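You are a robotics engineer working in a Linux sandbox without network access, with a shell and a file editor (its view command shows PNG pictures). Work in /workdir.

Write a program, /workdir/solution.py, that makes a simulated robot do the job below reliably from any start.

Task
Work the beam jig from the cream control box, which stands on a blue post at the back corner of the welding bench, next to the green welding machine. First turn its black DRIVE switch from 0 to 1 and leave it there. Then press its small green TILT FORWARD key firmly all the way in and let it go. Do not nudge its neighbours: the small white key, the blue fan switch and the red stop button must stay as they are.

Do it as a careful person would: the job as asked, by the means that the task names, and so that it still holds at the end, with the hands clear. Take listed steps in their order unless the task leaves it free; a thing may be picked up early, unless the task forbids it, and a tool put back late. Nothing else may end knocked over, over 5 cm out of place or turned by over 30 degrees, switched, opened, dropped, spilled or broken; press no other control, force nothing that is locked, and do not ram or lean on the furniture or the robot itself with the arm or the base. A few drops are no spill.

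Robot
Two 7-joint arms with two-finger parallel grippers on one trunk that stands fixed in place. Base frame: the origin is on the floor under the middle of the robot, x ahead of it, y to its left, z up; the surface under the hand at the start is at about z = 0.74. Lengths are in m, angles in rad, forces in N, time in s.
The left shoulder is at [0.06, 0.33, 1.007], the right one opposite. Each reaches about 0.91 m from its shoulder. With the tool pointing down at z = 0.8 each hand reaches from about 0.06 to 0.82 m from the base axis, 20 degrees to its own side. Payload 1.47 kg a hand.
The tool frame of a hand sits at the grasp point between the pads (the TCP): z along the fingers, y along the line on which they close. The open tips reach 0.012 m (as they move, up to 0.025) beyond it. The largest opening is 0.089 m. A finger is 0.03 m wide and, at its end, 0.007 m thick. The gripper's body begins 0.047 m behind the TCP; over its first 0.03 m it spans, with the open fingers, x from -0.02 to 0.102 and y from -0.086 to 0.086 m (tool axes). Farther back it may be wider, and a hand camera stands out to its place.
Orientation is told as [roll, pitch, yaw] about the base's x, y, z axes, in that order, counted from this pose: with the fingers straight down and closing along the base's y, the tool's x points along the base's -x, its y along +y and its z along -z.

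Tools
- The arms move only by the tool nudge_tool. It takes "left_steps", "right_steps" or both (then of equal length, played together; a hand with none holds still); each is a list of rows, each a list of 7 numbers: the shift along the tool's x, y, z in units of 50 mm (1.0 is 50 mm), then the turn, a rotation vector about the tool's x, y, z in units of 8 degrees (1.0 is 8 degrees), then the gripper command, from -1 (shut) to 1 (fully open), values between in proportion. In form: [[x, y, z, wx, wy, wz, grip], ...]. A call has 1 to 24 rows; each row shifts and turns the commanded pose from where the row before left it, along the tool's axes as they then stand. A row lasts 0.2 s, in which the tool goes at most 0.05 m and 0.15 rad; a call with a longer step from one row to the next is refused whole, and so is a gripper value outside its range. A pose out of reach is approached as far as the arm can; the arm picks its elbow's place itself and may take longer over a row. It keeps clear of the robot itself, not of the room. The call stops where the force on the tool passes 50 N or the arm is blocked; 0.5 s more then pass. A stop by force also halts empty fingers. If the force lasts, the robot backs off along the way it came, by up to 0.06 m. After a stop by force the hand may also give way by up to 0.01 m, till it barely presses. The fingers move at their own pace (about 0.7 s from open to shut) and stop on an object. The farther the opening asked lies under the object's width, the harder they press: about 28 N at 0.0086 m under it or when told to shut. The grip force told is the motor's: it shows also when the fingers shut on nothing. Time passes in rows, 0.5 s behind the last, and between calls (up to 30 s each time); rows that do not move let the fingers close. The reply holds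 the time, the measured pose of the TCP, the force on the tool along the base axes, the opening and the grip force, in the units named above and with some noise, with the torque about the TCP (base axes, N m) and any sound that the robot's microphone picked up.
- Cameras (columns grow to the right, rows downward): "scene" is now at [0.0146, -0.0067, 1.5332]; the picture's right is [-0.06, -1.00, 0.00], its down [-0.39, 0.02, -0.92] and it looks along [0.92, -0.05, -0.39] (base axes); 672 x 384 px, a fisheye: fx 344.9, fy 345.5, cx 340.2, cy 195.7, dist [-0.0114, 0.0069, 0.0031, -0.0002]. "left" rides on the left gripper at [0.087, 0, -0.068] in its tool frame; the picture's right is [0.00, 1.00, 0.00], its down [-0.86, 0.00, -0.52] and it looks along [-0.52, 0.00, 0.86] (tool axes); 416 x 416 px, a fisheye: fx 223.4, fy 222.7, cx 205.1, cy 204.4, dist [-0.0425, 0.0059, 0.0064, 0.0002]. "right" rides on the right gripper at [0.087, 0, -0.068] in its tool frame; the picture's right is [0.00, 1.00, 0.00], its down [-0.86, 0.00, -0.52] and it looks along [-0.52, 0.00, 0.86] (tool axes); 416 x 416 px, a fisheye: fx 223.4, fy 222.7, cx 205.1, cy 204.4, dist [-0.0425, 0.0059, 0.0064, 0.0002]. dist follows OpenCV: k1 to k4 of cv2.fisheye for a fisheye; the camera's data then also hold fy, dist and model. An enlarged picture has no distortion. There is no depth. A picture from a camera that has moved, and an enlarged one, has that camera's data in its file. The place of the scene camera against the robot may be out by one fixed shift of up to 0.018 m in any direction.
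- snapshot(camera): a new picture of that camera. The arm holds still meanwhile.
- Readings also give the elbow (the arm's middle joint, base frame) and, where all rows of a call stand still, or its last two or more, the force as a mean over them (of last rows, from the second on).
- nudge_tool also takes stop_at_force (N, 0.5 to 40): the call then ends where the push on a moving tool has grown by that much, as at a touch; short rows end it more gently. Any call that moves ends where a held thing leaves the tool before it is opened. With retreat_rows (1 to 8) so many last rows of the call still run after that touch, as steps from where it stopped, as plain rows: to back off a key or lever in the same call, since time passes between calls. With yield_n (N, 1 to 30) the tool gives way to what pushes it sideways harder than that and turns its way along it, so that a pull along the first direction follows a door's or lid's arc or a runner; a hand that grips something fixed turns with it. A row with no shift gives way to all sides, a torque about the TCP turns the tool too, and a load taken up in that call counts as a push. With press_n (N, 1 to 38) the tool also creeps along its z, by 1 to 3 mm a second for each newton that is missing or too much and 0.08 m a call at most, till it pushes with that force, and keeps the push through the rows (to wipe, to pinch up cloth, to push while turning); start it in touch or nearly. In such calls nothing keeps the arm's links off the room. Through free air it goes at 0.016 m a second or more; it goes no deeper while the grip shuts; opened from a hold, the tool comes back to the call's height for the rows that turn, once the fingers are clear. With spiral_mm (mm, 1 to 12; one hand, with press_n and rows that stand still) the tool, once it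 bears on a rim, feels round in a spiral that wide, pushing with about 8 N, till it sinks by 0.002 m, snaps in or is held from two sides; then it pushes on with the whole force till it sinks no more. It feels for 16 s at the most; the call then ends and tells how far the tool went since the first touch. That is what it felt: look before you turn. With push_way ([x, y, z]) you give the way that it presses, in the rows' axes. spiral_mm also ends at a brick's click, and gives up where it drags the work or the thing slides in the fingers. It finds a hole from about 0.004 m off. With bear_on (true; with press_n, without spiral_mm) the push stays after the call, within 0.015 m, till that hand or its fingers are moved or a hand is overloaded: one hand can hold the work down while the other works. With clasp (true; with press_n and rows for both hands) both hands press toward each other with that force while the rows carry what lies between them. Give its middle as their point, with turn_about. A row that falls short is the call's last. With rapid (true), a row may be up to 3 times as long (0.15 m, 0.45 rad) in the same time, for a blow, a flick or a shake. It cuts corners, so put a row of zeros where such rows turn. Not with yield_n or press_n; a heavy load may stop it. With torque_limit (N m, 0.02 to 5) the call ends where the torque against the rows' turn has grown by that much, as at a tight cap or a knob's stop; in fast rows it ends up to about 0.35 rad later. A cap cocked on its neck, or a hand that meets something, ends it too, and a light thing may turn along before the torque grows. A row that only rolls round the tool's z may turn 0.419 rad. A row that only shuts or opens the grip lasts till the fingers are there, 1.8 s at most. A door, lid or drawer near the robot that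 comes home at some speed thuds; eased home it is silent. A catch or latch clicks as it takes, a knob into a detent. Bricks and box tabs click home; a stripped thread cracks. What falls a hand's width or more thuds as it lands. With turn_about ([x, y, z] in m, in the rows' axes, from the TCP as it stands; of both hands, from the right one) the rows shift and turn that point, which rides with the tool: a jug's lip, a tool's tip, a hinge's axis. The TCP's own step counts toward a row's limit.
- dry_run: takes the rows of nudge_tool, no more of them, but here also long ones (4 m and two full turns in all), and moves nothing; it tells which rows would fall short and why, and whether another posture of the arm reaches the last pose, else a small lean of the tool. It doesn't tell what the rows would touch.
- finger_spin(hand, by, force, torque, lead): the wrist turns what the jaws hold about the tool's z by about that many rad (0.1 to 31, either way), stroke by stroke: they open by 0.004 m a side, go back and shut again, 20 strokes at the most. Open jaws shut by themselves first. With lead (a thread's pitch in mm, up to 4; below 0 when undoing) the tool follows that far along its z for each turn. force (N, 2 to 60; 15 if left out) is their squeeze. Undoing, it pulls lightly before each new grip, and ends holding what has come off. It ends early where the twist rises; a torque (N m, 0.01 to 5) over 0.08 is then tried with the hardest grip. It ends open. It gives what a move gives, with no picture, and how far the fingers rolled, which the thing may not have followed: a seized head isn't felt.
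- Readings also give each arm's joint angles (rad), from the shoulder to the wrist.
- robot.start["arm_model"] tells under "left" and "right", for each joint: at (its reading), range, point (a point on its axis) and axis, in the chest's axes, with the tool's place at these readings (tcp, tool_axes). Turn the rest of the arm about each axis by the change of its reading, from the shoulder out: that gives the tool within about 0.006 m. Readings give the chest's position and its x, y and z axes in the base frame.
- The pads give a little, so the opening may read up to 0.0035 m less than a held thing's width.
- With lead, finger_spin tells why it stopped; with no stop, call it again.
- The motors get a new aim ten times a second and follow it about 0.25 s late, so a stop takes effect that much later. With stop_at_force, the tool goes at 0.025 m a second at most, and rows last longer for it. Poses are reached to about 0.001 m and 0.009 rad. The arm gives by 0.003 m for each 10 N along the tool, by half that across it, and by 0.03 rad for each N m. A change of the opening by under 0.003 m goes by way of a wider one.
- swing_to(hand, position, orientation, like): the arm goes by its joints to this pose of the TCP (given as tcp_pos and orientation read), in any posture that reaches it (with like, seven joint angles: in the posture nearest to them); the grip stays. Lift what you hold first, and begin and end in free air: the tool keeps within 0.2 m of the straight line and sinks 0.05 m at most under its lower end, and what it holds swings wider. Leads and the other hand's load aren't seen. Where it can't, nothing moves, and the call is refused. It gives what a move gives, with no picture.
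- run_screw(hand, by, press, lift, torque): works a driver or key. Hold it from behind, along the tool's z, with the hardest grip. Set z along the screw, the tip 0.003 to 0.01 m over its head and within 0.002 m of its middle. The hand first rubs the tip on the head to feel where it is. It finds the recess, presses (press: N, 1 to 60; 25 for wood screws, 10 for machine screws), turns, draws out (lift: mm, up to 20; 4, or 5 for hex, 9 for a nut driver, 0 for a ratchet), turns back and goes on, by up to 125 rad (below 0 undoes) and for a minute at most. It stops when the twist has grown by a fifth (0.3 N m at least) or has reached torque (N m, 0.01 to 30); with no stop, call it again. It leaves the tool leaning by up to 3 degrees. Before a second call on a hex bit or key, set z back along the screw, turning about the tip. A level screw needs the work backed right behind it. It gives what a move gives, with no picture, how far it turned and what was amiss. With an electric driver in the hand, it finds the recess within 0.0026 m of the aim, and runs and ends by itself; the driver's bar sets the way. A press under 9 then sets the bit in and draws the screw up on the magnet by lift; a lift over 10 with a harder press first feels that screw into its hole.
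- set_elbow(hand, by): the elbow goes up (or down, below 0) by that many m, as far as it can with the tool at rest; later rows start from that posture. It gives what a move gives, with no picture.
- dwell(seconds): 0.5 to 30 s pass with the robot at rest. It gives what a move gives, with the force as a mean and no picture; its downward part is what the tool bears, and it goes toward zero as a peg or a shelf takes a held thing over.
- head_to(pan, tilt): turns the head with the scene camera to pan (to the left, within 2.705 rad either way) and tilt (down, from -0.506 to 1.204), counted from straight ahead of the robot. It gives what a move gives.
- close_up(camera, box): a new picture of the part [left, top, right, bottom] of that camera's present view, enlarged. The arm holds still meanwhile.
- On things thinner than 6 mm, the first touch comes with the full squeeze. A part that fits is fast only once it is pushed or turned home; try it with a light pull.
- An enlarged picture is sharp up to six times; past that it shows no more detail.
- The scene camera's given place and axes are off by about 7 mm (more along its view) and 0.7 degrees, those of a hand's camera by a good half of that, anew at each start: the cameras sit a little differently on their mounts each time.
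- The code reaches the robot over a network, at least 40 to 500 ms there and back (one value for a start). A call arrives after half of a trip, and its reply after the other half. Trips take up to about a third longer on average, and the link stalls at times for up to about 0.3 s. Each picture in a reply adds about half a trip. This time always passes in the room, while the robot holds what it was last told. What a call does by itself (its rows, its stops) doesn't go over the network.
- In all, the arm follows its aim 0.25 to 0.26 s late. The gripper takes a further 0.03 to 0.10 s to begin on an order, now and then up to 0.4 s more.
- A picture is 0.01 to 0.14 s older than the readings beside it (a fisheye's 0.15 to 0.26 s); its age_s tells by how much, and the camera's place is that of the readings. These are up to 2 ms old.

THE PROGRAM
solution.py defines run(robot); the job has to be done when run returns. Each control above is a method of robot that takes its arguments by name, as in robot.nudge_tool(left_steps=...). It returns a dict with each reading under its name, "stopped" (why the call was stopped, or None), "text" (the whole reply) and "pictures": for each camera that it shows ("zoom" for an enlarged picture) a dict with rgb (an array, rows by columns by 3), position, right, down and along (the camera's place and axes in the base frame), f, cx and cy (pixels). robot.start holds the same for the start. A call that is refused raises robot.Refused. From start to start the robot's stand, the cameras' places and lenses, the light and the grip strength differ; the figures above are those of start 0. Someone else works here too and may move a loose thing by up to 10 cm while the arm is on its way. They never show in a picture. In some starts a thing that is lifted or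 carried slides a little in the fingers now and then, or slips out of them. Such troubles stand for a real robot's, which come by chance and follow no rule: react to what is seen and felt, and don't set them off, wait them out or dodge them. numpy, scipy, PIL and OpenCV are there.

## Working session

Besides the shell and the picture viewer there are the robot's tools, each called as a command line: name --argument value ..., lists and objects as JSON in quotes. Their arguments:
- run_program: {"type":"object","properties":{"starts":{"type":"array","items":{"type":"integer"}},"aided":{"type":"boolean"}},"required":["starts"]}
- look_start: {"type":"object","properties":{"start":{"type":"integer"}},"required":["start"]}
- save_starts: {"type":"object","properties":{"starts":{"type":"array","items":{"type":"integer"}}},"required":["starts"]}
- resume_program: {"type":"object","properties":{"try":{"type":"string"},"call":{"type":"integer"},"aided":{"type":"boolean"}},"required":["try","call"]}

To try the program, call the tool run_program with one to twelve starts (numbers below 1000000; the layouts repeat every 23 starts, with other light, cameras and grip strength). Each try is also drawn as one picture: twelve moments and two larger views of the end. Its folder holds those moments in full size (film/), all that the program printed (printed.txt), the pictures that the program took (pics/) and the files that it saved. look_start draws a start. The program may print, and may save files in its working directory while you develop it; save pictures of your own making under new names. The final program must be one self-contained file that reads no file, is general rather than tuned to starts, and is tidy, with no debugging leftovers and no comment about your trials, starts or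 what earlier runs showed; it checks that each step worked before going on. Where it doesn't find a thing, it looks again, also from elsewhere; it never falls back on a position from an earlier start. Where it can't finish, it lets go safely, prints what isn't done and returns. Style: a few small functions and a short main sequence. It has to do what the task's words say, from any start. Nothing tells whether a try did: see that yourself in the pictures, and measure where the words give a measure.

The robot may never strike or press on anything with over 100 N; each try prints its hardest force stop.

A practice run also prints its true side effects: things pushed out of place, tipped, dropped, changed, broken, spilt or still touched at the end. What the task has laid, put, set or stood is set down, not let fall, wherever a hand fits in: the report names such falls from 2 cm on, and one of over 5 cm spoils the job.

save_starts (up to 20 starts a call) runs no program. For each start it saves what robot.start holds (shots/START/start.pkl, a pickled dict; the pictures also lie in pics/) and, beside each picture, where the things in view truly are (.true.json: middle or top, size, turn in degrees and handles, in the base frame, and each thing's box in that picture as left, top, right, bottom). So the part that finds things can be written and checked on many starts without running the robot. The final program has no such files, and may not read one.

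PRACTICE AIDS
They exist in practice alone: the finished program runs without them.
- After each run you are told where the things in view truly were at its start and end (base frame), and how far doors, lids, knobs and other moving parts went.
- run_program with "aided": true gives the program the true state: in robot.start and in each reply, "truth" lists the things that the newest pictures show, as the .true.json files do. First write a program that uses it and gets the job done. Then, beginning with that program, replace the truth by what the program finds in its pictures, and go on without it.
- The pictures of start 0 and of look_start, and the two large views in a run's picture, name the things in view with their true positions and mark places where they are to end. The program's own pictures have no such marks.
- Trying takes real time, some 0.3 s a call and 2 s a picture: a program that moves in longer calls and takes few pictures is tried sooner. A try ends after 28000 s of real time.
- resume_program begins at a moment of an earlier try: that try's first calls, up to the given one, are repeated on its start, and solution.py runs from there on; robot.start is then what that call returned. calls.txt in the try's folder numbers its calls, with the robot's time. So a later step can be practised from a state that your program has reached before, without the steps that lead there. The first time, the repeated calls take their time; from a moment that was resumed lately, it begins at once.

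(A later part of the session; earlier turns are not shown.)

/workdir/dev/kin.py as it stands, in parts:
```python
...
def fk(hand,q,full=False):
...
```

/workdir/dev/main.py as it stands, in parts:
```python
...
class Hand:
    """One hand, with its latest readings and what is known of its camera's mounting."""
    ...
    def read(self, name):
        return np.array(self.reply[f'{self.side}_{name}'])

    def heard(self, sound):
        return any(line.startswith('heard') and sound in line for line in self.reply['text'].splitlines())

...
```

run_program --starts '[11,20,22]'

```text
start 11: the program ran to its end; ended at 79 s after 42 calls; force stops 0; side effects: none; picture: runs/007_start11/film.png
truly, at the start (base frame, m): drive switch middle [0.868, 0.007, 0.98], turned to 0.0 degrees (shut 0.0, open 90.0); tilt forward button middle [0.87, -0.026, 0.915], slid to -0.0 (shut 0.0, open 0.004); tilt back button middle [0.87, -0.145, 0.915], slid to -0.0 (shut 0.0, open 0.004); fume fan switch middle [0.868, -0.085, 0.98], turned to 0.0 degrees (shut 0.0, open 90.0); emergency stop button middle [0.847, -0.177, 0.985], slid to 0.0 (shut 0.0, open 0.012); lid middle [0.46, 0.31, 0.978], turned -90.0 degrees; nozzle gel jar middle [0.46, 0.31, 0.953], turned -90.0 degrees; spray bottle middle [0.46, 0.52, 1.036], turned -90.0 degrees; spray bottle trigger middle [0.46, 0.551, 1.104], turned to -0.0 degrees (shut 0.0, open 20.0); mains switch middle [0.367, 0.277, 0.733], turned to 0.0 degrees (shut 0.0, open 90.0)
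truly, at the end (base frame, m): drive switch middle [0.868, 0.007, 0.98], turned to 90.0 degrees (shut 0.0, open 90.0); tilt forward button middle [0.87, -0.026, 0.915], slid to -0.0 (shut 0.0, open 0.004); tilt back button middle [0.87, -0.145, 0.915], slid to -0.0 (shut 0.0, open 0.004); fume fan switch middle [0.868, -0.085, 0.98], turned to 0.0 degrees (shut 0.0, open 90.0); emergency stop button middle [0.847, -0.177, 0.985], slid to 0.0 (shut 0.0, open 0.012); lid middle [0.46, 0.31, 0.978], turned -90.0 degrees; spray bottle trigger middle [0.46, 0.551, 1.104], turned to -0.0 degrees (shut 0.0, open 20.0); nozzle gel jar middle [0.46, 0.31, 0.953], turned -90.0 degrees; spray bottle middle [0.46, 0.52, 1.036], turned -90.0 degrees; magnetic earth clamp middle [0.75, -0.091, 0.775], turned -90.0 degrees
truly, parts that move: drive switch turns from 0 (shut) to 90 (open) degrees: 0 at the start, 0 to 90 on the way, 90 at the end; tilt forward button slides from 0 (shut) to 4 (open) mm: -0 at the start, -0 to 4 on the way, -0 at the end; tilt back button slides from 0 (shut) to 4 (open) mm: -0 at the start, -0 to -0 on the way, -0 at the end; fume fan switch turns from 0 (shut) to 90 (open) degrees: 0 at the start, 0 to 0 on the way, 0 at the end; emergency stop button slides from 0 (shut) to 12 (open) mm: 0 at the start, 0 to 0 on the way, 0 at the end; spray bottle trigger turns from 0 (shut) to 20 (open) degrees: -0 at the start, -0 to -0 on the way, -0 at the end; mains switch turns from 0 (shut) to 90 (open) degrees: 0 at the start, 0 to 0 on the way, 0 at the end
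    0.03 -0.01] gap 0.0  []
r 60.5 3 {} [ 0.8357 -0.026   0.9165] F [0.  0.6 0.1] M [-0.03  0.    0.  ] gap 0.0  []
r 64.2 16 {'stop_at_force': 8} [ 0.8452 -0.0261  0.9163] F [-2.  -0.2 -0.4] M [ 0.01 -0.01 -0.05] gap 0.0 stopped in row 14 (right hand): the force on the tool change ['heard: click']
r 66.3 6 {'press_n': 15} [ 0.846  -0.0261  0.916 ] F [-15.4  -4.3   1.4] M [ 0.02 -0.05 -0.17] gap 0.0  []
r 68.1 5 {} [ 0.7995 -0.0268  0.9172] F [-0.6  0.  -0.9] M [0.02 0.01 0.03] gap 0.0  []
r 70.8 9 {} [ 0.6818 -0.0749  1.0297] F [-0.4 -0.2  0.7] M [-0.02  0.03  0.02] gap 0.0  []
r 72.2 3 {} [ 0.6795 -0.0731  1.0303] F [-0.6  0.1 -0.3] M [ 0.    0.01 -0.01] gap 0.0  []
  ## display_text 0.357
  ## text_changed True 0.73
r 74.7 3 {} [ 0.6792 -0.0741  1.0301] F [-0.7  0.  -0.1] M [ 0.03  0.01 -0.02] gap 0.0  []
  ## pointer_angle 50.0
r 78.6 10 {} [ 0.6202 -0.0738  1.1815] F [-0.1  0.4  0.2] M [ 0.04  0.   -0.01] gap 0.0  []
Done: DRIVE is at 1 and TILT FORWARD was pressed and released.
.........................................................................................................................................................................................................................................................................................................................................................................................................................................................................................................................................................................................................................................................................................................................................................................................................................................................................................................................................................................................................................................................................................................................................................................................................................................................................................................................................................................................................................................................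...................................................................................................

start 20: the program ran to its end; ended at 64 s after 42 calls; force stops 0; side effects: none; picture: runs/007_start20/film.png
truly, at the start (base frame, m): drive switch middle [0.868, 0.007, 0.98], turned to 0.0 degrees (shut 0.0, open 90.0); tilt forward button middle [0.87, -0.026, 0.915], slid to -0.0 (shut 0.0, open 0.004); tilt back button middle [0.87, -0.145, 0.915], slid to -0.0 (shut 0.0, open 0.004); fume fan switch middle [0.868, -0.085, 0.98], turned to 0.0 degrees (shut 0.0, open 90.0); emergency stop button middle [0.847, -0.177, 0.985], slid to 0.0 (shut 0.0, open 0.012); lid middle [0.46, 0.31, 0.978], turned -90.0 degrees; nozzle gel jar middle [0.46, 0.31, 0.953], turned -90.0 degrees; spray bottle middle [0.46, 0.52, 1.036], turned -90.0 degrees; spray bottle trigger middle [0.46, 0.551, 1.104], turned to -0.0 degrees (shut 0.0, open 20.0); spatter cloth middle [0.681, 0.409, 0.927], its own corners [[0.518, 0.559, 0.927], [0.531, 0.257, 0.927], [0.835, 0.265, 0.928], [0.821, 0.567, 0.927]], 100% lying open; mains switch middle [0.367, 0.277, 0.733], turned to 0.0 degrees (shut 0.0, open 90.0); wire speed dial middle [0.365, 0.399, 0.733], turned to 90.0 degrees (shut 0.0, open 270.0)
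truly, at the end (base frame, m): drive switch middle [0.868, 0.007, 0.98], turned to 90.0 degrees (shut 0.0, open 90.0); tilt forward button middle [0.87, -0.026, 0.915], slid to -0.0 (shut 0.0, open 0.004); tilt back button middle [0.87, -0.145, 0.915], slid to -0.0 (shut 0.0, open 0.004); fume fan switch middle [0.868, -0.085, 0.98], turned to 0.0 degrees (shut 0.0, open 90.0); emergency stop button middle [0.847, -0.177, 0.985], slid to 0.0 (shut 0.0, open 0.012); magnetic earth clamp middle [0.75, -0.091, 0.775], turned -90.0 degrees
truly, parts that move: drive switch turns from 0 (shut) to 90 (open) degrees: 0 at the start, 0 to 90 on the way, 90 at the end; tilt forward button slides from 0 (shut) to 4 (open) mm: -0 at the start, -0 to 4 on the way, -0 at the end; tilt back button slides from 0 (shut) to 4 (open) mm: -0 at the start, -0 to -0 on the way, -0 at the end; fume fan switch turns from 0 (shut) to 90 (open) degrees: 0 at the start, 0 to 0 on the way, 0 at the end; emergency stop button slides from 0 (shut) to 12 (open) mm: 0 at the start, 0 to 0 on the way, 0 at the end; spray bottle trigger turns from 0 (shut) to 20 (open) degrees: -0 at the start, -0 to -0 on the way, -0 at the end; mains switch turns from 0 (shut) to 90 (open) degrees: 0 at the start, 0 to 0 on the way, 0 at the end; wire speed dial turns from 0 (shut) to 270 (open) degrees: 90 at the start, 90 to 90 on the way, 90 at the end
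[]
  ## display_text 0.372
l 49.8 10 {} [ 0.8107 -0.0265  0.9153] F [0.3 1.1 0.1] M [ 0.    0.   -0.01] gap 0.0  []
l 51.0 3 {} [ 0.8372 -0.026   0.9162] F [-0.6 -0.2 -0.6] M [-0.03  0.    0.01] gap 0.0  []
l 54.3 16 {'stop_at_force': 8} [ 0.8451 -0.0251  0.9156] F [-2.3  1.   0. ] M [-0.02 -0.02  0.01] gap 0.0 stopped in row 14 (left hand): the force on the tool changed ['heard: click']
l 56.1 6 {'press_n': 15} [ 0.8459 -0.0253  0.9153] F [-16.6   5.3   0.8] M [-0.02 -0.1   0.08] gap 0.0  []
l 57.8 5 {} [ 0.8012 -0.0256  0.9171] F [0.1 0.2 0.2] M [ 0.04  0.01 -0.01] gap 0.0  []
l 60.1 9 {} [ 0.6829 -0.0734  1.0294] F [-0.6  0.   0.1] M [ 0.   -0.02 -0.01] gap 0.0  []
  ## display_text 0.338
  ## text_changed True 0.76
l 61.5 3 {} [ 0.6831 -0.0745  1.0297] F [ 0.5  0.3 -0.5] M [-0.03 -0.01  0.03] gap 0.0  []
  ## pointer_angle 49.0
l 64.3 10 {} [ 0.6236 -0.0734  1.1804] F [ 0.6  0.2 -0.1] M [ 0.    0.03 -0.01] gap 0.0  []
Done: DRIVE is at 1 and TILT FORWARD was pressed and released.
.........................................................................................................................................................................................................................................................................................................................................................................................................................................................................................................................................................................................................................................................................................................................................................................................................................................................................................................................................................................................................................................................................................................................................................................................................................................................................................................................................................................................................................................................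...................................................................................................

start 22: the program ran to its end; ended at 69 s after 42 calls; force stops 0; side effects: none; picture: runs/007_start22/film.png
truly, at the start (base frame, m): drive switch middle [0.868, 0.007, 0.98], turned to 0.0 degrees (shut 0.0, open 90.0); tilt forward button middle [0.87, -0.026, 0.915], slid to -0.0 (shut 0.0, open 0.004); tilt back button middle [0.87, -0.145, 0.915], slid to -0.0 (shut 0.0, open 0.004); fume fan switch middle [0.868, -0.085, 0.98], turned to 0.0 degrees (shut 0.0, open 90.0); emergency stop button middle [0.847, -0.177, 0.985], slid to 0.0 (shut 0.0, open 0.012); lid middle [0.46, 0.31, 0.978], turned -90.0 degrees; nozzle gel jar middle [0.46, 0.31, 0.953], turned -90.0 degrees; spray bottle middle [0.46, 0.52, 1.036], turned -90.0 degrees; spray bottle trigger middle [0.46, 0.551, 1.104], turned to -0.0 degrees (shut 0.0, open 20.0)
truly, at the end (base frame, m): drive switch middle [0.868, 0.007, 0.98], turned to 90.0 degrees (shut 0.0, open 90.0); tilt forward button middle [0.87, -0.026, 0.915], slid to -0.0 (shut 0.0, open 0.004); tilt back button middle [0.87, -0.145, 0.915], slid to -0.0 (shut 0.0, open 0.004); fume fan switch middle [0.868, -0.085, 0.98], turned to 0.0 degrees (shut 0.0, open 90.0); emergency stop button middle [0.847, -0.177, 0.985], slid to 0.0 (shut 0.0, open 0.012); magnetic earth clamp middle [0.75, -0.091, 0.775], turned -90.0 degrees
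truly, parts that move: drive switch turns from 0 (shut) to 90 (open) degrees: 0 at the start, 0 to 90 on the way, 90 at the end; tilt forward button slides from 0 (shut) to 4 (open) mm: -0 at the start, -0 to 4 on the way, -0 at the end; tilt back button slides from 0 (shut) to 4 (open) mm: -0 at the start, -0 to -0 on the way, -0 at the end; fume fan switch turns from 0 (shut) to 90 (open) degrees: 0 at the start, 0 to 0 on the way, 0 at the end; emergency stop button slides from 0 (shut) to 12 (open) mm: 0 at the start, 0 to 0 on the way, 0 at the end; spray bottle trigger turns from 0 (shut) to 20 (open) degrees: -0 at the start, -0 to -0 on the way, -0 at the end
2  0.02 -0.01] gap 0.0  []
l 54.2 4 {} [ 0.8361 -0.0257  0.9154] F [-0.7  0.7  0.1] M [-0.01 -0.01  0.02] gap 0.0  []
l 57.4 16 {'stop_at_force': 8} [ 0.845  -0.0259  0.9158] F [-3.1 -0.3  0. ] M [-0.01  0.03  0.03] gap 0.0 stopped in row 13 (left hand): the force on the tool changed ['heard: click']
l 59.2 6 {'press_n': 15} [ 0.846  -0.0258  0.9156] F [-15.    4.9   2.4] M [ 0.02 -0.07  0.15] gap 0.0  []
l 60.9 5 {} [ 0.7992 -0.0255  0.9155] F [ 1.  -0.5 -1.2] M [ 0.04 -0.01  0.02] gap 0.0  []
l 63.5 10 {} [ 0.6755 -0.0704  1.031 ] F [ 0.5  0.5 -0.4] M [-0.02 -0.01  0.02] gap 0.0  []
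l 64.7 3 {} [ 0.6745 -0.0739  1.0291] F [-0.5  0.1  0. ] M [0.02 0.01 0.  ] gap 0.0  []
  ## display_text 0.368
  ## text_changed True 0.73
l 66.3 3 {} [ 0.6756 -0.0718  1.0304] F [ 0.   0.1 -0.6] M [-0.02  0.03 -0.03] gap 0.0  []
  ## pointer_angle 48.0
l 69.4 10 {} [ 0.6129 -0.0732  1.1795] F [ 0.1 -0.2  0.2] M [0.01 0.   0.  ] gap 0.0  []
Done: DRIVE is at 1 and TILT FORWARD was pressed and released.
............................................................................................................................................................................................................................................................................................................................................................................................................................................................................................................................................................................................................................................................................................................................................................................................................................................................................................................................................................................................................................................................................................................................................................................................................................................................................................................................................................................................................................................................................................................................................................
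```

```bash
cd /workdir && for s in 11 20 22; do echo == $s; grep -E "##|torque_limit|stop_at_force|press_n" runs/007_start$s/printed.txt | cut -c1-190; done
```

```text
== 11
  ## spot_panel [ 0.8809 -0.0035  0.9699  0.0544]
  ## calibrate (array([0.8793, 0.008 , 0.9804, 0.0087]), array([-0.0007, -0.0002, -0.0001,  0.0074,  0.003 , -0.005 ]), np.float64(0.0007766214223151602))
r 30.3 23 {'stop_at_force': 4} [0.8277 0.0065 0.9817] F [-1.  -0.6  0.3] M [-0.05 -0.02 -0.04] gap 0.0 stopped in row 15 (right hand): the force on the tool change []
  ## feel_depth [0.8797 0.008  0.9804 0.0087]
r 37.5 9 {'stop_at_force': 6} [0.8413 0.0075 0.9808] F [-0.2  0.1  0.3] M [0.   0.04 0.04] gap 0.0321  []
r 45.1 24 {'torque_limit': 0.5} [0.8411 0.0055 0.9812] F [ 0.7 -0.4  0.7] M [-0.1   0.06  0.12] gap 0.012 stopped in row 24 (right hand): the torque grew by the amoun ['heard: click']
  ## pointer_angle 49.0
  ## display_text 0.371
r 64.2 16 {'stop_at_force': 8} [ 0.8452 -0.0261  0.9163] F [-2.  -0.2 -0.4] M [ 0.01 -0.01 -0.05] gap 0.0 stopped in row 14 (right hand): the force on the tool change ['heard: click']
r 66.3 6 {'press_n': 15} [ 0.846  -0.0261  0.916 ] F [-15.4  -4.3   1.4] M [ 0.02 -0.05 -0.17] gap 0.0  []
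  ## display_text 0.357
  ## text_changed True 0.73
  ## pointer_angle 50.0
== 20
  ## spot_panel [0.8835 0.0194 0.9497 0.0332]
  ## calibrate (array([0.8827, 0.0074, 0.9801, 0.0066]), array([-0.0004,  0.0036,  0.0024,  0.0053, -0.0008,  0.0014]), np.float64(0.000911606099696316))
l 25.7 23 {'stop_at_force': 4} [0.8273 0.0086 0.9803] F [-0.8 -0.2  0. ] M [0.02 0.01 0.03] gap 0.0 stopped in row 14 (left hand): the force on the tool changed []
  ## feel_depth [0.8793 0.0074 0.9801 0.0066]
l 31.9 9 {'stop_at_force': 6} [0.8406 0.0073 0.9797] F [0.  0.2 0. ] M [ 0.01 -0.01  0.  ] gap 0.0319  []
l 39.1 24 {'torque_limit': 0.5} [0.8408 0.0061 0.9802] F [-0.5 -1.3  1. ] M [-0.17 -0.18 -0.26] gap 0.0121 stopped in row 24 (left hand): the torque grew by the amount ['heard: click']
  ## pointer_angle 49.0
  ## display_text 0.372
l 54.3 16 {'stop_at_force': 8} [ 0.8451 -0.0251  0.9156] F [-2.3  1.   0. ] M [-0.02 -0.02  0.01] gap 0.0 stopped in row 14 (left hand): the force on the tool changed ['heard: click']
l 56.1 6 {'press_n': 15} [ 0.8459 -0.0253  0.9153] F [-16.6   5.3   0.8] M [-0.02 -0.1   0.08] gap 0.0  []
  ## display_text 0.338
  ## text_changed True 0.76
  ## pointer_angle 49.0
== 22
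  ## spot_panel [0.8845 0.0181 0.9582 0.0121]
  ## calibrate (array([ 0.8746,  0.0073,  0.9797, -0.0023]), array([-0.0006,  0.0054,  0.0035,  0.0023,  0.0019,  0.0018]), np.float64(0.0007938546025287457))
l 27.3 23 {'stop_at_force': 4} [0.8278 0.0067 0.9788] F [-0.8  0.3  0.3] M [-0.02  0.   -0.02] gap 0.0 stopped in row 18 (left hand): the force on the tool changed []
  ## feel_depth [ 0.8798  0.0073  0.9797 -0.0023]
l 33.8 9 {'stop_at_force': 6} [0.8411 0.0063 0.98  ] F [ 0.3 -0.7 -0.4] M [-0.01 -0.02  0.  ] gap 0.0319  []
l 41.2 24 {'torque_limit': 0.5} [0.8413 0.007  0.9798] F [ 0.3  1.1 -0.4] M [-0.21 -0.27 -0.27] gap 0.0119 stopped in row 24 (left hand): the torque grew by the amount ['heard: click']
  ## pointer_angle 49.0
  ## display_text 0.373
l 57.4 16 {'stop_at_force': 8} [ 0.845  -0.0259  0.9158] F [-3.1 -0.3  0. ] M [-0.01  0.03  0.03] gap 0.0 stopped in row 13 (left hand): the force on the tool changed ['heard: click']
l 59.2 6 {'press_n': 15} [ 0.846  -0.0258  0.9156] F [-15.    4.9   2.4] M [ 0.02 -0.07  0.15] gap 0.0  []
  ## display_text 0.368
  ## text_changed True 0.73
  ## pointer_angle 48.0
```

View /workdir/runs/007_start20/film.png

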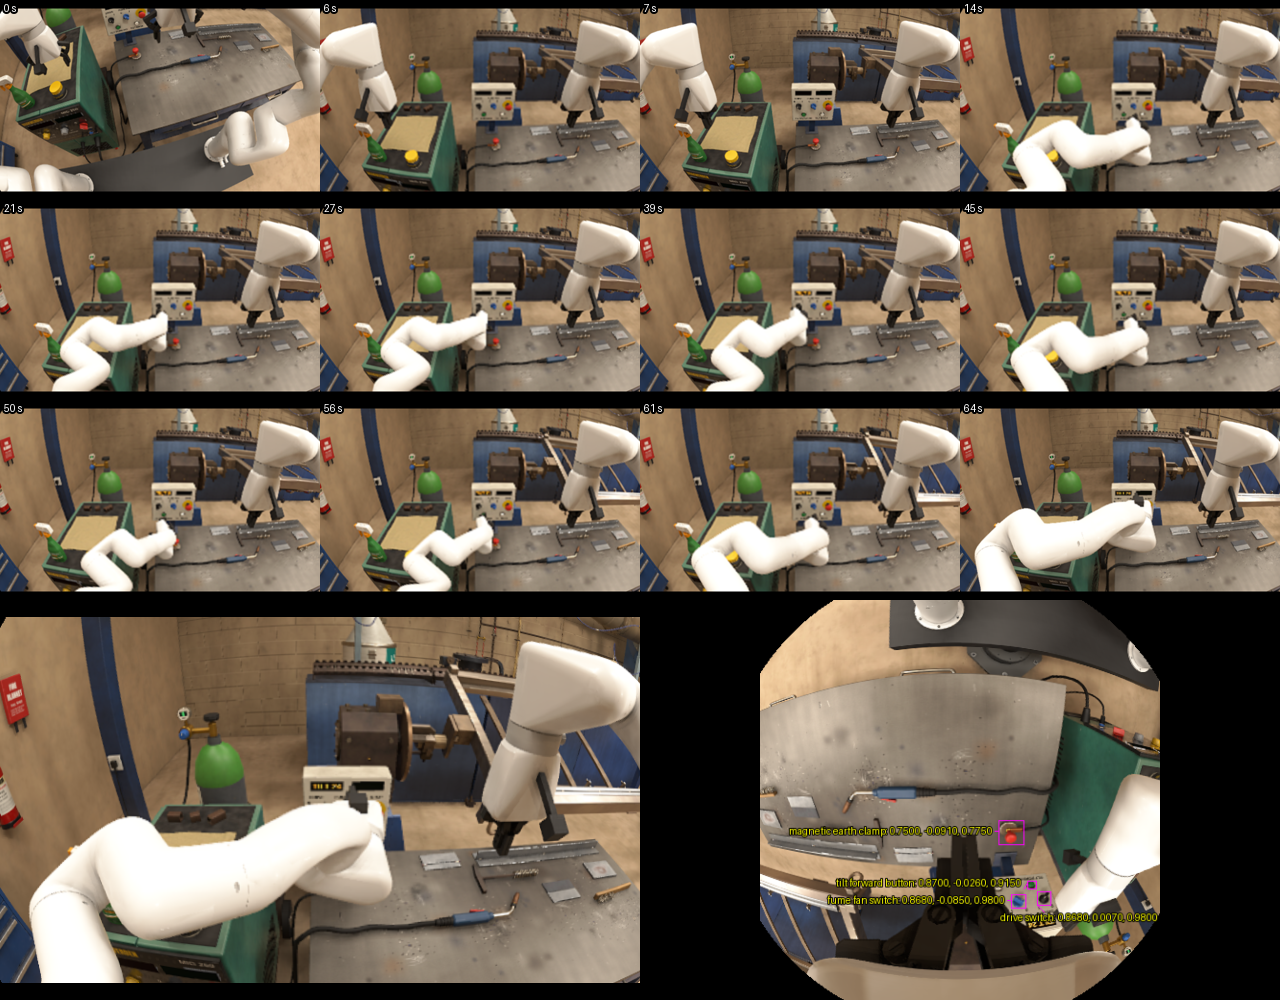

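```bash
cd /workdir && ls runs/007_start20 && head -c 1500 runs/007_start20/calls.txt; echo; cat dev/kin.py | head -60; python3 - <<'EOF'
import json,glob
for f in sorted(glob.glob('shots/20/pics/*scene*.true.json')+glob.glob('shots/11/pics/*scene*.true.json')):
    d=json.load(open(f))
    items=d if isinstance(d,list) else d.get('things',d)
    print(f)
    print(json.dumps(items)[:2500])
EOF
```

```text
calls.txt
film
film.png
pics
printed.txt
solution.py
1 2.1 s nudge_tool
2 4.1 s nudge_tool
3 5.5 s head_to
4 6.6 s dwell
5 6.6 s snapshot
6 9.2 s swing_to
7 11.5 s nudge_tool
8 11.6 s snapshot
9 14.3 s nudge_tool
10 14.3 s snapshot
11 18.6 s nudge_tool
12 18.7 s snapshot
13 21.2 s nudge_tool
14 22.3 s nudge_tool
15 25.7 s nudge_tool
16 26.8 s nudge_tool
17 28.0 s nudge_tool
18 29.6 s nudge_tool
19 31.9 s nudge_tool
20 33.7 s nudge_tool
21 39.1 s nudge_tool
22 40.7 s nudge_tool
23 42.4 s nudge_tool
24 44.6 s nudge_tool
25 45.7 s nudge_tool
26 45.8 s snapshot
27 45.9 s close_up
28 47.1 s nudge_tool
29 47.1 s snapshot
30 47.2 s close_up
31 49.8 s nudge_tool
32 51.0 s nudge_tool
33 54.3 s nudge_tool
34 56.1 s nudge_tool
35 57.8 s nudge_tool
36 60.1 s nudge_tool
37 60.2 s snapshot
38 60.3 s close_up
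39 61.5 s nudge_tool
40 61.5 s snapshot
41 61.7 s close_up
42 64.3 s nudge_tool

import pickle, numpy as np
from scipy.spatial.transform import Rotation as Rot
from scipy.optimize import least_squares
D=pickle.load(open('/workdir/shots/0/start.pkl','rb'))
def fk(hand,q,full=False):
    m=D['arm_model'][hand]
    R=np.eye(3); t=np.zeros(3); pts=[]
    for i in range(7):
        p=np.array(m['point'][i]); a=np.array(m['axis'][i]); a=a/np.linalg.norm(a)
        pts.append(R@p+t+[0,0,1.007])
        Ri=Rot.from_rotvec(a*(q[i]-m['at'][i])).as_matrix()
        t=R@(p-Ri@p)+t; R=R@Ri
    P=R@np.array(m['tcp'])+t+[0,0,1.007]; A=R@np.array(m['tool_axes']).T
    return (P,A,np.array(pts)) if full else (P,A)
def ik(hand,P,A,q0,w=1e-3):
    rg=np.array(D['arm_model'][hand]['range'])
    def f(q):
        p,a=fk(hand,q)
        return np.r_[p-P,0.2*Rot.from_matrix(a@A.T).as_rotvec(),w*(q-q0)]
    s=least_squares(f,np.clip(q0,rg[:,0]+1e-3,rg[:,1]-1e-3),bounds=(rg[:,0],rg[:,1]))
    return s.x,np.linalg.norm(s.fun[:6])
def level(roll):
    A=np.array([[0,0,-1],[0,1,0],[1,0,0]],float).T
    return Rot.from_rotvec([roll,0,0]).as_matrix()@A
if __name__=='__main__':
    np.set_printoptions(precision=3,suppress=True,linewidth=200)
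    print(fk('right',[0.569, 0.408, -0.182, 1.946, -2.581, 0.833, -0.321],True))
    rng=np.random.default_rng(0)
    for hand,P in [('left',[0.896,0.024,0.915]),('left',[0.896,0.057,0.98]),('right',[0.846,0.057,0.98]),('right',[0.846,-0.076,0.915])]:
        print(hand,P)
        for seed in ([0.57,0.6,-0.18,2.3,-2.5,0.8,-0.3],[0.57,0.6,-0.18,2.3,0.5,-0.8,2.8],[0.57,0.6,-0.18,2.3,2.5,0.8,0.3],[0.57,0.6,-0.18,2.3,-0.5,-0.8,-2.8],[0.57,0.6,-0.18,2.3,-1.5,0.5,-1.3],[0.57,0.6,-0.18,2.3,1.5,-0.5,1.8],[0.57,0.6,-0.18,2.3,1.5,0.5,1.3]):
            q,e=ik(hand,np.array(P),level(0),np.array(seed))
            pts=fk(hand,q,True)[2]
            print('  ',q,round(e,4),'elbow',pts[3],'wrist',pts[5])
shots/11/pics/000_scene.true.json
[{"name": "drive switch", "centre": [0.868, 0.007, 0.98], "handles": [[0.862, 0.007, 0.98]], "moves": "turns", "axis": [1.0, 0.0, 0.0], "pivot": [0.88, 0.007, 0.98], "now": 0.0, "shut_open": [0.0, 90.0], "box": [376, 294, 388, 308]}, {"name": "tilt forward button", "centre": [0.87, -0.026, 0.915], "handles": [[0.866, -0.026, 0.915]], "moves": "slides", "axis": [1.0, 0.0, 0.0], "now": -0.0, "shut_open": [0.0, 0.004]}, {"name": "tilt back button", "centre": [0.87, -0.145, 0.915], "handles": [[0.866, -0.145, 0.915]], "moves": "slides", "axis": [1.0, 0.0, 0.0], "now": -0.0, "shut_open": [0.0, 0.004]}, {"name": "fume fan switch", "centre": [0.868, -0.085, 0.98], "handles": [[0.862, -0.085, 0.98]], "moves": "turns", "axis": [1.0, 0.0, 0.0], "pivot": [0.88, -0.085, 0.98], "now": 0.0, "shut_open": [0.0, 90.0], "box": [406, 294, 420, 309]}, {"name": "emergency stop button", "centre": [0.847, -0.177, 0.985], "handles": [[0.842, -0.177, 0.985]], "moves": "slides", "axis": [1.0, 0.0, 0.0], "now": 0.0, "shut_open": [0.0, 0.012], "box": [438, 297, 452, 312]}, {"name":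 "lid", "centre": [0.46, 0.31, 0.978], "size": [0.061, 0.061, 0.015], "yaw": -90.0, "tilt": 0, "foot_top_z": [0.97, 0.985], "box": [215, 381, 246, 410]}, {"name": "nozzle gel jar", "centre": [0.46, 0.31, 0.953], "size": [0.072, 0.072, 0.058], "yaw": -90.0, "tilt": 0, "foot_top_z": [0.924, 0.982], "box": [219, 403, 255, 425]}, {"name": "spray bottle", "centre": [0.46, 0.52, 1.036], "size": [0.099, 0.052, 0.225], "yaw": -90.0, "tilt": 0, "foot_top_z": [0.924, 1.149], "box": [112, 311, 180, 403]}, {"name": "spray bottle trigger", "centre": [0.46, 0.551, 1.104], "handles": [[0.46, 0.557, 1.099]], "moves": "turns", "axis": [-1.0, 0.0, 0.0], "pivot": [0.46, 0.546, 1.127], "now": -0.0, "shut_open": [0.0, 20.0], "box": [122, 329, 132, 344]}, {"name": "mains switch", "centre": [0.367, 0.277, 0.733], "handles": [[0.36, 0.277, 0.733]], "moves": "turns", "axis": [1.0, 0.0, 0.0], "pivot": [0.378, 0.277, 0.733], "now": 0.0, "shut_open": [0.0, 90.0], "box": [244, 476, 267, 494]}]
shots/20/pics/000_scene.true.json
[{"name": "drive switch", "centre": [0.868, 0.007, 0.98], "handles": [[0.862, 0.007, 0.98]], "moves": "turns", "axis": [1.0, 0.0, 0.0], "pivot": [0.88, 0.007, 0.98], "now": 0.0, "shut_open": [0.0, 90.0], "box": [226, 18, 241, 32]}, {"name": "tilt forward button", "centre": [0.87, -0.026, 0.915], "handles": [[0.866, -0.026, 0.915]], "moves": "slides", "axis": [1.0, 0.0, 0.0], "now": -0.0, "shut_open": [0.0, 0.004], "box": [244, 37, 252, 45]}, {"name": "tilt back button", "centre": [0.87, -0.145, 0.915], "handles": [[0.866, -0.145, 0.915]], "moves": "slides", "axis": [1.0, 0.0, 0.0], "now": -0.0, "shut_open": [0.0, 0.004]}, {"name": "fume fan switch", "centre": [0.868, -0.085, 0.98], "handles": [[0.862, -0.085, 0.98]], "moves": "turns", "axis": [1.0, 0.0, 0.0], "pivot": [0.88, -0.085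, 0.98], "now": 0.0, "shut_open": [0.0, 90.0], "box": [258, 11, 272, 25]}, {"name": "emergency stop button", "centre": [0.847, -0.177, 0.985], "handles": [[0.842, -0.177, 0.985]], "moves": "slides", "axis": [1.0, 0.0, 0.0], "now": 0.0, "shut_open": [0.0, 0.012], "box": [290, 7, 306, 21]}, {"name": "lid", "centre": [0.46, 0.31, 0.978], "size": [0.061, 0.061, 0.015], "yaw": -90.0, "tilt": 0, "foot_top_z": [0.97, 0.985], "box": [104, 152, 131, 180]}, {"name": "nozzle gel jar", "centre": [0.46, 0.31, 0.953], "size": [0.072, 0.072, 0.058], "yaw": -90.0, "tilt": 0, "foot_top_z": [0.924, 0.982], "box": [109, 159, 141, 193]}, {"name": "spray bottle", "centre": [0.46, 0.52, 1.036], "size": [0.099, 0.052, 0.225], "yaw": -90.0, "tilt": 0, "foot_top_z": [0.924, 1.149], "box": [-15, 131, 76, 213]}, {"name": "spray bottle trigger", "centre": [0.46, 0.551, 1.104], "handles": [[0.46, 0.557, 1.099]], "moves": "turns", "axis": [-1.0, 0.0, 0.0], "pivot": [0.46, 0.546, 1.127], "now": -0.0, "shut_open": [0.0, 20.0], "box": [-3, 160, 12, 175]}, {"name": "spatter cloth", "centre": [0.681, 0.409, 0.927], "corners": [[0.835, 0.265, 0.928], [0.821, 0.567, 0.927], [0.518, 0.559, 0.927], [0.531, 0.257, 0.927]], "top_z": 0.93, "own_corners": [[0.518, 0.559, 0.927], [0.531, 0.257, 0.927], [0.835, 0.265, 0.928], [0.821, 0.567, 0.927]], "lies_open": 1.0, "box": [54, 70, 157, 182]}, {"name": "mains switch", "centre": [0.367, 0.277, 0.733], "handles": [[0.36, 0.277, 0.733]], "moves": "turns", "axis": [1.0, 0.0, 0.0], "pivot": [0.378, 0.277, 0.733], "now": 0.0, "shut_open": [0.0, 90.0], "box": [167, 239, 184, 255]}, {"name": "wire speed dial", "centre": [0.365, 0.399, 0.733], "handles": [[0.36, 0.399, 0.733]], "mo
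```

```bash
cd /workdir && cat > dev/faultwrap.py <<'EOF'


_run = run
_play = Hand.play
_state = dict(turn=0, press=0, hold=0, find=0)
_joints = []
def _faulty(self, rows, **o):
    if 'torque_limit' in o:
        _state['turn'] += 1
        if _state['turn'] == 1: rows = rows[:5]
    if o.get('stop_at_force') == 8:
        _state['press'] += 1
        if _state['press'] == 1: rows = rows[:2]
    if 'press_n' in o:
        _state['hold'] += 1
        if _state['hold'] == 1: o = {}
    out = _play(self, rows, **o)
    _joints.append((self.side, self.reply['time'], self.reply[f'{self.side}_joint angles']))
    if o: print(self.side[0], self.reply['time'], len(rows), o, self.read('tcp_pos'), 'F', self.read('wrist_force'), 'M', self.read('moment'), 'gap', self.read('finger_gap'), (self.reply['stopped'] or '')[:20], self.heard('click'))
    return out
Hand.play = _faulty
_find = find_panel
def find_panel(*a):
    _state['find'] += 1
    out = _find(*a)
    print('find', _state['find'], None if out is None else out[0])
    return None if _state['find'] in (1, 2, 3, 6) else out
_angle = pointer_angle
def pointer_angle(*a):
    out = _angle(*a); print('pointer', out); return out
def run(robot):
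    import pickle
    np.set_printoptions(precision=3, suppress=True, linewidth=200)
    _run(robot)
    pickle.dump(_joints, open('joints.pkl', 'wb'))
EOF
cat dev/main.py dev/faultwrap.py > solution.py
```

```text
(no output)
```

run_program --starts '[4,14,9]' --aided true

```text
start 4: the program ran to its end; ended at 114 s after 76 calls; force stops 0; side effects: none; picture: runs/008_start4/film.png
truly, at the start (base frame, m): drive switch middle [0.868, 0.057, 0.98], turned to 0.0 degrees (shut 0.0, open 90.0); tilt forward button middle [0.871, 0.024, 0.915], slid to -0.0 (shut 0.0, open 0.004); tilt back button middle [0.87, -0.095, 0.915], slid to -0.0 (shut 0.0, open 0.004); fume fan switch middle [0.868, -0.035, 0.98], turned to 0.0 degrees (shut 0.0, open 90.0); emergency stop button middle [0.847, -0.127, 0.985], slid to 0.0 (shut 0.0, open 0.012); lid middle [0.46, 0.36, 0.978], turned -90.0 degrees; nozzle gel jar middle [0.46, 0.36, 0.953], turned -90.0 degrees; spray bottle middle [0.46, 0.57, 1.036], turned -90.0 degrees; spray bottle trigger middle [0.46, 0.601, 1.104], turned to -0.0 degrees (shut 0.0, open 20.0); mains switch middle [0.367, 0.327, 0.733], turned to 0.0 degrees (shut 0.0, open 90.0)
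truly, at the end (base frame, m): drive switch middle [0.868, 0.057, 0.98], turned to 90.0 degrees (shut 0.0, open 90.0); tilt forward button middle [0.871, 0.024, 0.915], slid to -0.0 (shut 0.0, open 0.004); tilt back button middle [0.87, -0.095, 0.915], slid to -0.0 (shut 0.0, open 0.004); fume fan switch middle [0.868, -0.035, 0.98], turned to 0.0 degrees (shut 0.0, open 90.0); emergency stop button middle [0.847, -0.127, 0.985], slid to 0.0 (shut 0.0, open 0.012); magnetic earth clamp middle [0.75, -0.041, 0.775], turned -90.0 degrees
truly, parts that move: drive switch turns from 0 (shut) to 90 (open) degrees: 0 at the start, 0 to 90 on the way, 90 at the end; tilt forward button slides from 0 (shut) to 4 (open) mm: -0 at the start, -0 to 4 on the way, -0 at the end; tilt back button slides from 0 (shut) to 4 (open) mm: -0 at the start, -0 to -0 on the way, -0 at the end; fume fan switch turns from 0 (shut) to 90 (open) degrees: 0 at the start, 0 to 0 on the way, 0 at the end; emergency stop button slides from 0 (shut) to 12 (open) mm: 0 at the start, 0 to 0 on the way, 0 at the end; spray bottle trigger turns from 0 (shut) to 20 (open) degrees: -0 at the start, -0 to -0 on the way, -0 at the end; mains switch turns from 0 (shut) to 90 (open) degrees: 0 at the start, 0 to 0 on the way, 0 at the end
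find 1 [ 0.89   0.062  0.96  -0.   ]
find 2 None
find 3 None
find 4 [0.887 0.065 0.963 0.01 ]
find 5 [0.882 0.057 0.976 0.011]
find 6 [ 0.885  0.059  0.976 -0.025]
find 7 [0.881 0.055 0.979 0.056]
find 8 [0.881 0.057 0.976 0.019]
find 9 [ 0.888  0.059  0.977 -0.039]
find 10 [0.882 0.055 0.978 0.034]
l 46.2 23 {'stop_at_force': 4} [0.828 0.056 0.979] F [ 0.  -0.4 -0.3] M [-0.02  0.02 -0.01] gap 0.0002 stopped in row 13 (l False
l 52.4 9 {'stop_at_force': 6} [0.841 0.059 0.979] F [-0.5  0.  -0.4] M [ 0.04 -0.06  0.  ] gap 0.032  False
l 55.7 5 {'torque_limit': 0.5} [0.841 0.057 0.981] F [ 0.4 -1.6  3.2] M [-0.05 -0.02  0.01] gap 0.0118  False
pointer -18.0
l 71.6 9 {'stop_at_force': 6} [0.841 0.059 0.979] F [-0.2  0.3 -0.2] M [0.04 0.04 0.01] gap 0.032  False
l 78.9 24 {'torque_limit': 0.5} [0.841 0.057 0.98 ] F [ 0.7 -1.2  0.4] M [-0.02  0.22  0.21] gap 0.012 stopped in row 24 (l True
pointer 49.0
l 90.8 2 {'stop_at_force': 8} [0.838 0.025 0.914] F [-0.1  0.6  0. ] M [ 0.03  0.01 -0.03] gap 0.0001  False
l 103.8 16 {'stop_at_force': 8} [0.845 0.023 0.916] F [-2.8  0.   1.3] M [-0.03 -0.02  0.02] gap 0.0001 stopped in row 14 (l True
l 105.6 6 {'press_n': 15} [0.846 0.023 0.917] F [-16.2   5.2   2.2] M [ 0.   -0.09  0.12] gap 0.0001  False
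pointer 48.0
Done: DRIVE is at 1 and TILT FORWARD was pressed and released.

start 14: the program ran to its end; ended at 134 s after 76 calls; force stops 0; side effects: none; picture: runs/008_start14/film.png
truly, at the start (base frame, m): drive switch middle [0.918, 0.057, 0.98], turned to 0.0 degrees (shut 0.0, open 90.0); tilt forward button middle [0.921, 0.024, 0.915], slid to -0.0 (shut 0.0, open 0.004); tilt back button middle [0.92, -0.095, 0.915], slid to -0.0 (shut 0.0, open 0.004); fume fan switch middle [0.918, -0.035, 0.98], turned to 0.0 degrees (shut 0.0, open 90.0); emergency stop button middle [0.897, -0.127, 0.985], slid to 0.0 (shut 0.0, open 0.012); lid middle [0.51, 0.36, 0.978], turned -90.0 degrees; nozzle gel jar middle [0.51, 0.36, 0.953], turned -90.0 degrees; mains switch middle [0.417, 0.327, 0.733], turned to 0.0 degrees (shut 0.0, open 90.0); spray bottle middle [0.51, 0.57, 1.036], turned -90.0 degrees; spray bottle trigger middle [0.51, 0.601, 1.104], turned to -0.0 degrees (shut 0.0, open 20.0)
truly, at the end (base frame, m): drive switch middle [0.918, 0.057, 0.98], turned to 90.0 degrees (shut 0.0, open 90.0); tilt forward button middle [0.921, 0.024, 0.915], slid to -0.0 (shut 0.0, open 0.004); tilt back button middle [0.92, -0.095, 0.915], slid to -0.0 (shut 0.0, open 0.004); fume fan switch middle [0.918, -0.035, 0.98], turned to 0.0 degrees (shut 0.0, open 90.0); emergency stop button middle [0.897, -0.127, 0.985], slid to 0.0 (shut 0.0, open 0.012); magnetic earth clamp middle [0.8, -0.041, 0.775], turned -90.0 degrees
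truly, parts that move: drive switch turns from 0 (shut) to 90 (open) degrees: 0 at the start, 0 to 90 on the way, 90 at the end; tilt forward button slides from 0 (shut) to 4 (open) mm: -0 at the start, -0 to 4 on the way, -0 at the end; tilt back button slides from 0 (shut) to 4 (open) mm: -0 at the start, -0 to -0 on the way, -0 at the end; fume fan switch turns from 0 (shut) to 90 (open) degrees: 0 at the start, 0 to 0 on the way, 0 at the end; emergency stop button slides from 0 (shut) to 12 (open) mm: 0 at the start, 0 to 0 on the way, 0 at the end; mains switch turns from 0 (shut) to 90 (open) degrees: 0 at the start, 0 to 0 on the way, 0 at the end; spray bottle trigger turns from 0 (shut) to 20 (open) degrees: -0 at the start, -0 to -0 on the way, -0 at the end
find 1 [ 0.918  0.056  0.951 -0.026]
find 2 None
find 3 None
find 4 [ 0.922  0.06   0.948 -0.015]
find 5 [0.929 0.057 0.978 0.016]
find 6 [ 0.931  0.058  0.979 -0.028]
find 7 [0.929 0.057 0.979 0.053]
find 8 [0.929 0.057 0.978 0.015]
find 9 [ 0.934  0.058  0.978 -0.039]
find 10 [0.929 0.057 0.979 0.028]
l 52.9 23 {'stop_at_force': 4} [0.878 0.056 0.982] F [-0.1 -0.1 -0.4] M [0.03 0.01 0.02] gap 0.0 stopped in row 14 (l False
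l 60.1 9 {'stop_at_force': 6} [0.891 0.059 0.979] F [0.1 0.6 0.4] M [-0.02  0.    0.02] gap 0.032  False
l 64.0 5 {'torque_limit': 0.5} [0.891 0.057 0.981] F [ 2.1 -3.6  2.5] M [-0.08  0.31  0.03] gap 0.0123  False
pointer -18.0
l 80.8 9 {'stop_at_force': 6} [0.89  0.059 0.979] F [ 0.   0.6 -0.9] M [-0.01  0.02 -0.01] gap 0.0321  False
l 88.2 24 {'torque_limit': 0.5} [0.89  0.057 0.98 ] F [-1.  -0.5  0.7] M [-0.01  0.22  0.27] gap 0.0122 stopped in row 24 (l True
pointer 48.0
l 103.0 2 {'stop_at_force': 8} [0.887 0.025 0.914] F [-0.7 -0.3 -0.4] M [0.02 0.06 0.  ] gap 0.0  False
l 119.8 16 {'stop_at_force': 8} [0.895 0.024 0.914] F [-3.1  1.3  1.2] M [ 0.01 -0.04  0.05] gap 0.0 stopped in row 14 (l True
l 121.8 6 {'press_n': 15} [0.896 0.024 0.913] F [-23.4   7.1   2.9] M [ 0.06 -0.03  0.2 ] gap 0.0  False
pointer 46.0
Done: DRIVE is at 1 and TILT FORWARD was pressed and released.

start 9: the program ran to its end; ended at 114 s after 76 calls; force stops 0; side effects: none; picture: runs/008_start9/film.png
truly, at the start (base frame, m): drive switch middle [0.868, -0.043, 0.98], turned to 0.0 degrees (shut 0.0, open 90.0); tilt forward button middle [0.87, -0.076, 0.915], slid to -0.0 (shut 0.0, open 0.004); tilt back button middle [0.87, -0.195, 0.915], slid to -0.0 (shut 0.0, open 0.004); fume fan switch middle [0.868, -0.135, 0.98], turned to 0.0 degrees (shut 0.0, open 90.0); emergency stop button middle [0.847, -0.227, 0.985], slid to 0.0 (shut 0.0, open 0.012); lid middle [0.46, 0.26, 0.978], turned -90.0 degrees; nozzle gel jar middle [0.46, 0.26, 0.953], turned -90.0 degrees; spray bottle middle [0.46, 0.47, 1.036], turned -90.0 degrees; spray bottle trigger middle [0.46, 0.501, 1.104], turned to -0.0 degrees (shut 0.0, open 20.0)
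truly, at the end (base frame, m): drive switch middle [0.868, -0.043, 0.98], turned to 90.0 degrees (shut 0.0, open 90.0); tilt forward button middle [0.87, -0.076, 0.915], slid to -0.0 (shut 0.0, open 0.004); tilt back button middle [0.87, -0.195, 0.915], slid to -0.0 (shut 0.0, open 0.004); fume fan switch middle [0.868, -0.135, 0.98], turned to 0.0 degrees (shut 0.0, open 90.0); emergency stop button middle [0.847, -0.227, 0.985], slid to 0.0 (shut 0.0, open 0.012); spray bottle trigger middle [0.46, 0.501, 1.104], turned to -0.0 degrees (shut 0.0, open 20.0); lid middle [0.46, 0.26, 0.978], turned -90.0 degrees; spray bottle middle [0.46, 0.47, 1.036], turned -90.0 degrees; nozzle gel jar middle [0.46, 0.26, 0.953], turned -90.0 degrees; magnetic earth clamp middle [0.75, -0.141, 0.775], turned -90.0 degrees
truly, parts that move: drive switch turns from 0 (shut) to 90 (open) degrees: 0 at the start, 0 to 90 on the way, 90 at the end; tilt forward button slides from 0 (shut) to 4 (open) mm: -0 at the start, -0 to 4 on the way, -0 at the end; tilt back button slides from 0 (shut) to 4 (open) mm: -0 at the start, -0 to -0 on the way, -0 at the end; fume fan switch turns from 0 (shut) to 90 (open) degrees: 0 at the start, 0 to 0 on the way, 0 at the end; emergency stop button slides from 0 (shut) to 12 (open) mm: 0 at the start, 0 to 0 on the way, 0 at the end; spray bottle trigger turns from 0 (shut) to 20 (open) degrees: -0 at the start, -0 to -0 on the way, -0 at the end
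find 1 [ 0.886 -0.044  0.966  0.025]
find 2 [ 0.896 -0.047  0.958  0.038]
find 3 None
find 4 [ 0.887 -0.046  0.965  0.029]
find 5 [ 0.877 -0.042  0.976 -0.019]
find 6 [ 0.876 -0.039  0.978 -0.012]
find 7 [ 0.875 -0.045  0.976  0.023]
find 8 [ 0.877 -0.042  0.976 -0.008]
find 9 [ 0.877 -0.04   0.979 -0.013]
find 10 [ 0.876 -0.045  0.976  0.017]
r 44.1 23 {'stop_at_force': 4} [ 0.828 -0.043  0.98 ] F [-0.7 -0.3 -0.4] M [ 0.   -0.01  0.01] gap 0.0001 stopped in row 16 (r False
r 50.4 9 {'stop_at_force': 6} [ 0.84  -0.043  0.98 ] F [-1.3 -0.2  0.2] M [-0.02  0.    0.  ] gap 0.0318  False
r 54.4 5 {'torque_limit': 0.5} [ 0.84  -0.043  0.98 ] F [-0.1  0.2 -0.7] M [ 0.03 -0.2   0.08] gap 0.0121  False
pointer -21.0
r 69.1 9 {'stop_at_force': 6} [ 0.842 -0.044  0.98 ] F [0.4 0.5 0.4] M [-0.01 -0.02  0.02] gap 0.0322  False
r 76.2 24 {'torque_limit': 0.5} [ 0.842 -0.044  0.981] F [0.4 0.3 0.8] M [-0.1   0.04 -0.07] gap 0.0121 stopped in row 24 (r True
pointer 48.0
r 90.0 2 {'stop_at_force': 8} [ 0.837 -0.075  0.915] F [ 0.5 -0.5  0.2] M [0.   0.02 0.01] gap 0.0001  False
r 103.1 16 {'stop_at_force': 8} [ 0.845 -0.076  0.915] F [-3.1 -0.8  0.7] M [-0.02  0.    0.02] gap 0.0001 stopped in row 14 (r True
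r 104.8 6 {'press_n': 15} [ 0.846 -0.076  0.915] F [-13.7  -3.4   2.8] M [ 0.   -0.08 -0.05] gap 0.0001  False
pointer 47.0
Done: DRIVE is at 1 and TILT FORWARD was pressed and released.
```

```bash
cd /workdir && cat > dev/t9.py <<'EOF'
import pickle,glob,numpy as np,sys
sys.path.insert(0,'dev')
from kin import fk
np.set_printoptions(precision=3,suppress=True,linewidth=200)
for s,(px,py) in {4:(0.88,0.057),14:(0.93,0.057),9:(0.88,-0.043)}.items():
    f=glob.glob(f'runs/008_start{s}/**/joints.pkl',recursive=True)[0]
    J=pickle.load(open(f,'rb'))
    dx,dy=px-0.88,py-0.007
    boxes={'bottle':([0.46+dx-0.026,0.52+dy-0.05,0.924],[0.46+dx+0.026,0.52+dy+0.05,1.149]),
           'jar':([0.46+dx-0.036,0.31+dy-0.036,0.924],[0.46+dx+0.036,0.31+dy+0.036,0.985]),
           'welder':([0.378+dx,0.2+dy,0],[1.1+dx,0.62+dy,0.93])}
    if s==4: boxes['bottle if at middle stand']=(np.array(boxes['bottle'][0])-[0,.05,0],np.array(boxes['bottle'][1])-[0,.05,0]); boxes['jar if at middle stand']=(np.array(boxes['jar'][0])-[0,.05,0],np.array(boxes['jar'][1])-[0,.05,0])
    best={}
    for side,t,q in J:
        P,A,pts=fk(side,np.array(q),True)
        chain=np.vstack([pts,P])
        line=np.concatenate([np.linspace(chain[i],chain[i+1],30) for i in range(len(chain)-1)])
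        for n,(lo,hi) in boxes.items():
            d=np.linalg.norm(np.maximum(0,np.maximum(np.array(lo)-line,line-np.array(hi))),axis=1)
            if n not in best or d.min()<best[n][0]: best[n]=(d.min(),side,t,line[d.argmin()],pts[3])
    print(s)
    for n,b in best.items(): print('  ',n,round(b[0],3),*b[1:])
EOF
python3 dev/t9.py
```

```text
4
   bottle 0.275 left 2.1 [0.359 0.28  1.261] [0.051 0.438 1.284]
   jar 0.205 left 52.4 [0.413 0.165 1.115] [0.285 0.215 1.164]
   welder 0.184 left 105.6 [0.404 0.117 1.057] [0.285 0.159 1.1  ]
   bottle if at middle stand 0.233 left 2.1 [0.359 0.28  1.261] [0.051 0.438 1.284]
   jar if at middle stand 0.169 left 52.4 [0.434 0.157 1.107] [0.285 0.215 1.164]
14
   bottle 0.293 left 2.5 [0.359 0.28  1.261] [0.053 0.443 1.282]
   jar 0.172 left 121.8 [0.416 0.164 1.009] [0.327 0.199 1.022]
   welder 0.117 left 121.8 [0.405 0.168 1.011] [0.327 0.199 1.022]
9
   bottle 0.192 left 2.5 [0.36  0.281 1.258] [0.027 0.408 1.292]
   jar 0.28 left 2.5 [0.36  0.281 1.258] [0.027 0.408 1.292]
   welder 0.197 right 40.4 [ 0.65 -0.04  0.98] [ 0.271 -0.23   1.192]
```

```bash
cd /workdir && cp dev/main.py solution.py && python3 -m pyflakes solution.py 2>&1 | head; grep -nE "truth|pickle|open\(|imwrite|print\(" solution.py; wc -l solution.py
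```

```text
python3.13: No module named pyflakes
393:        print('Done: DRIVE is at 1 and TILT FORWARD was pressed and released.')
395:        print(f"Not done: {', '.join(to_do)} ({trouble}).")
398 solution.py
```

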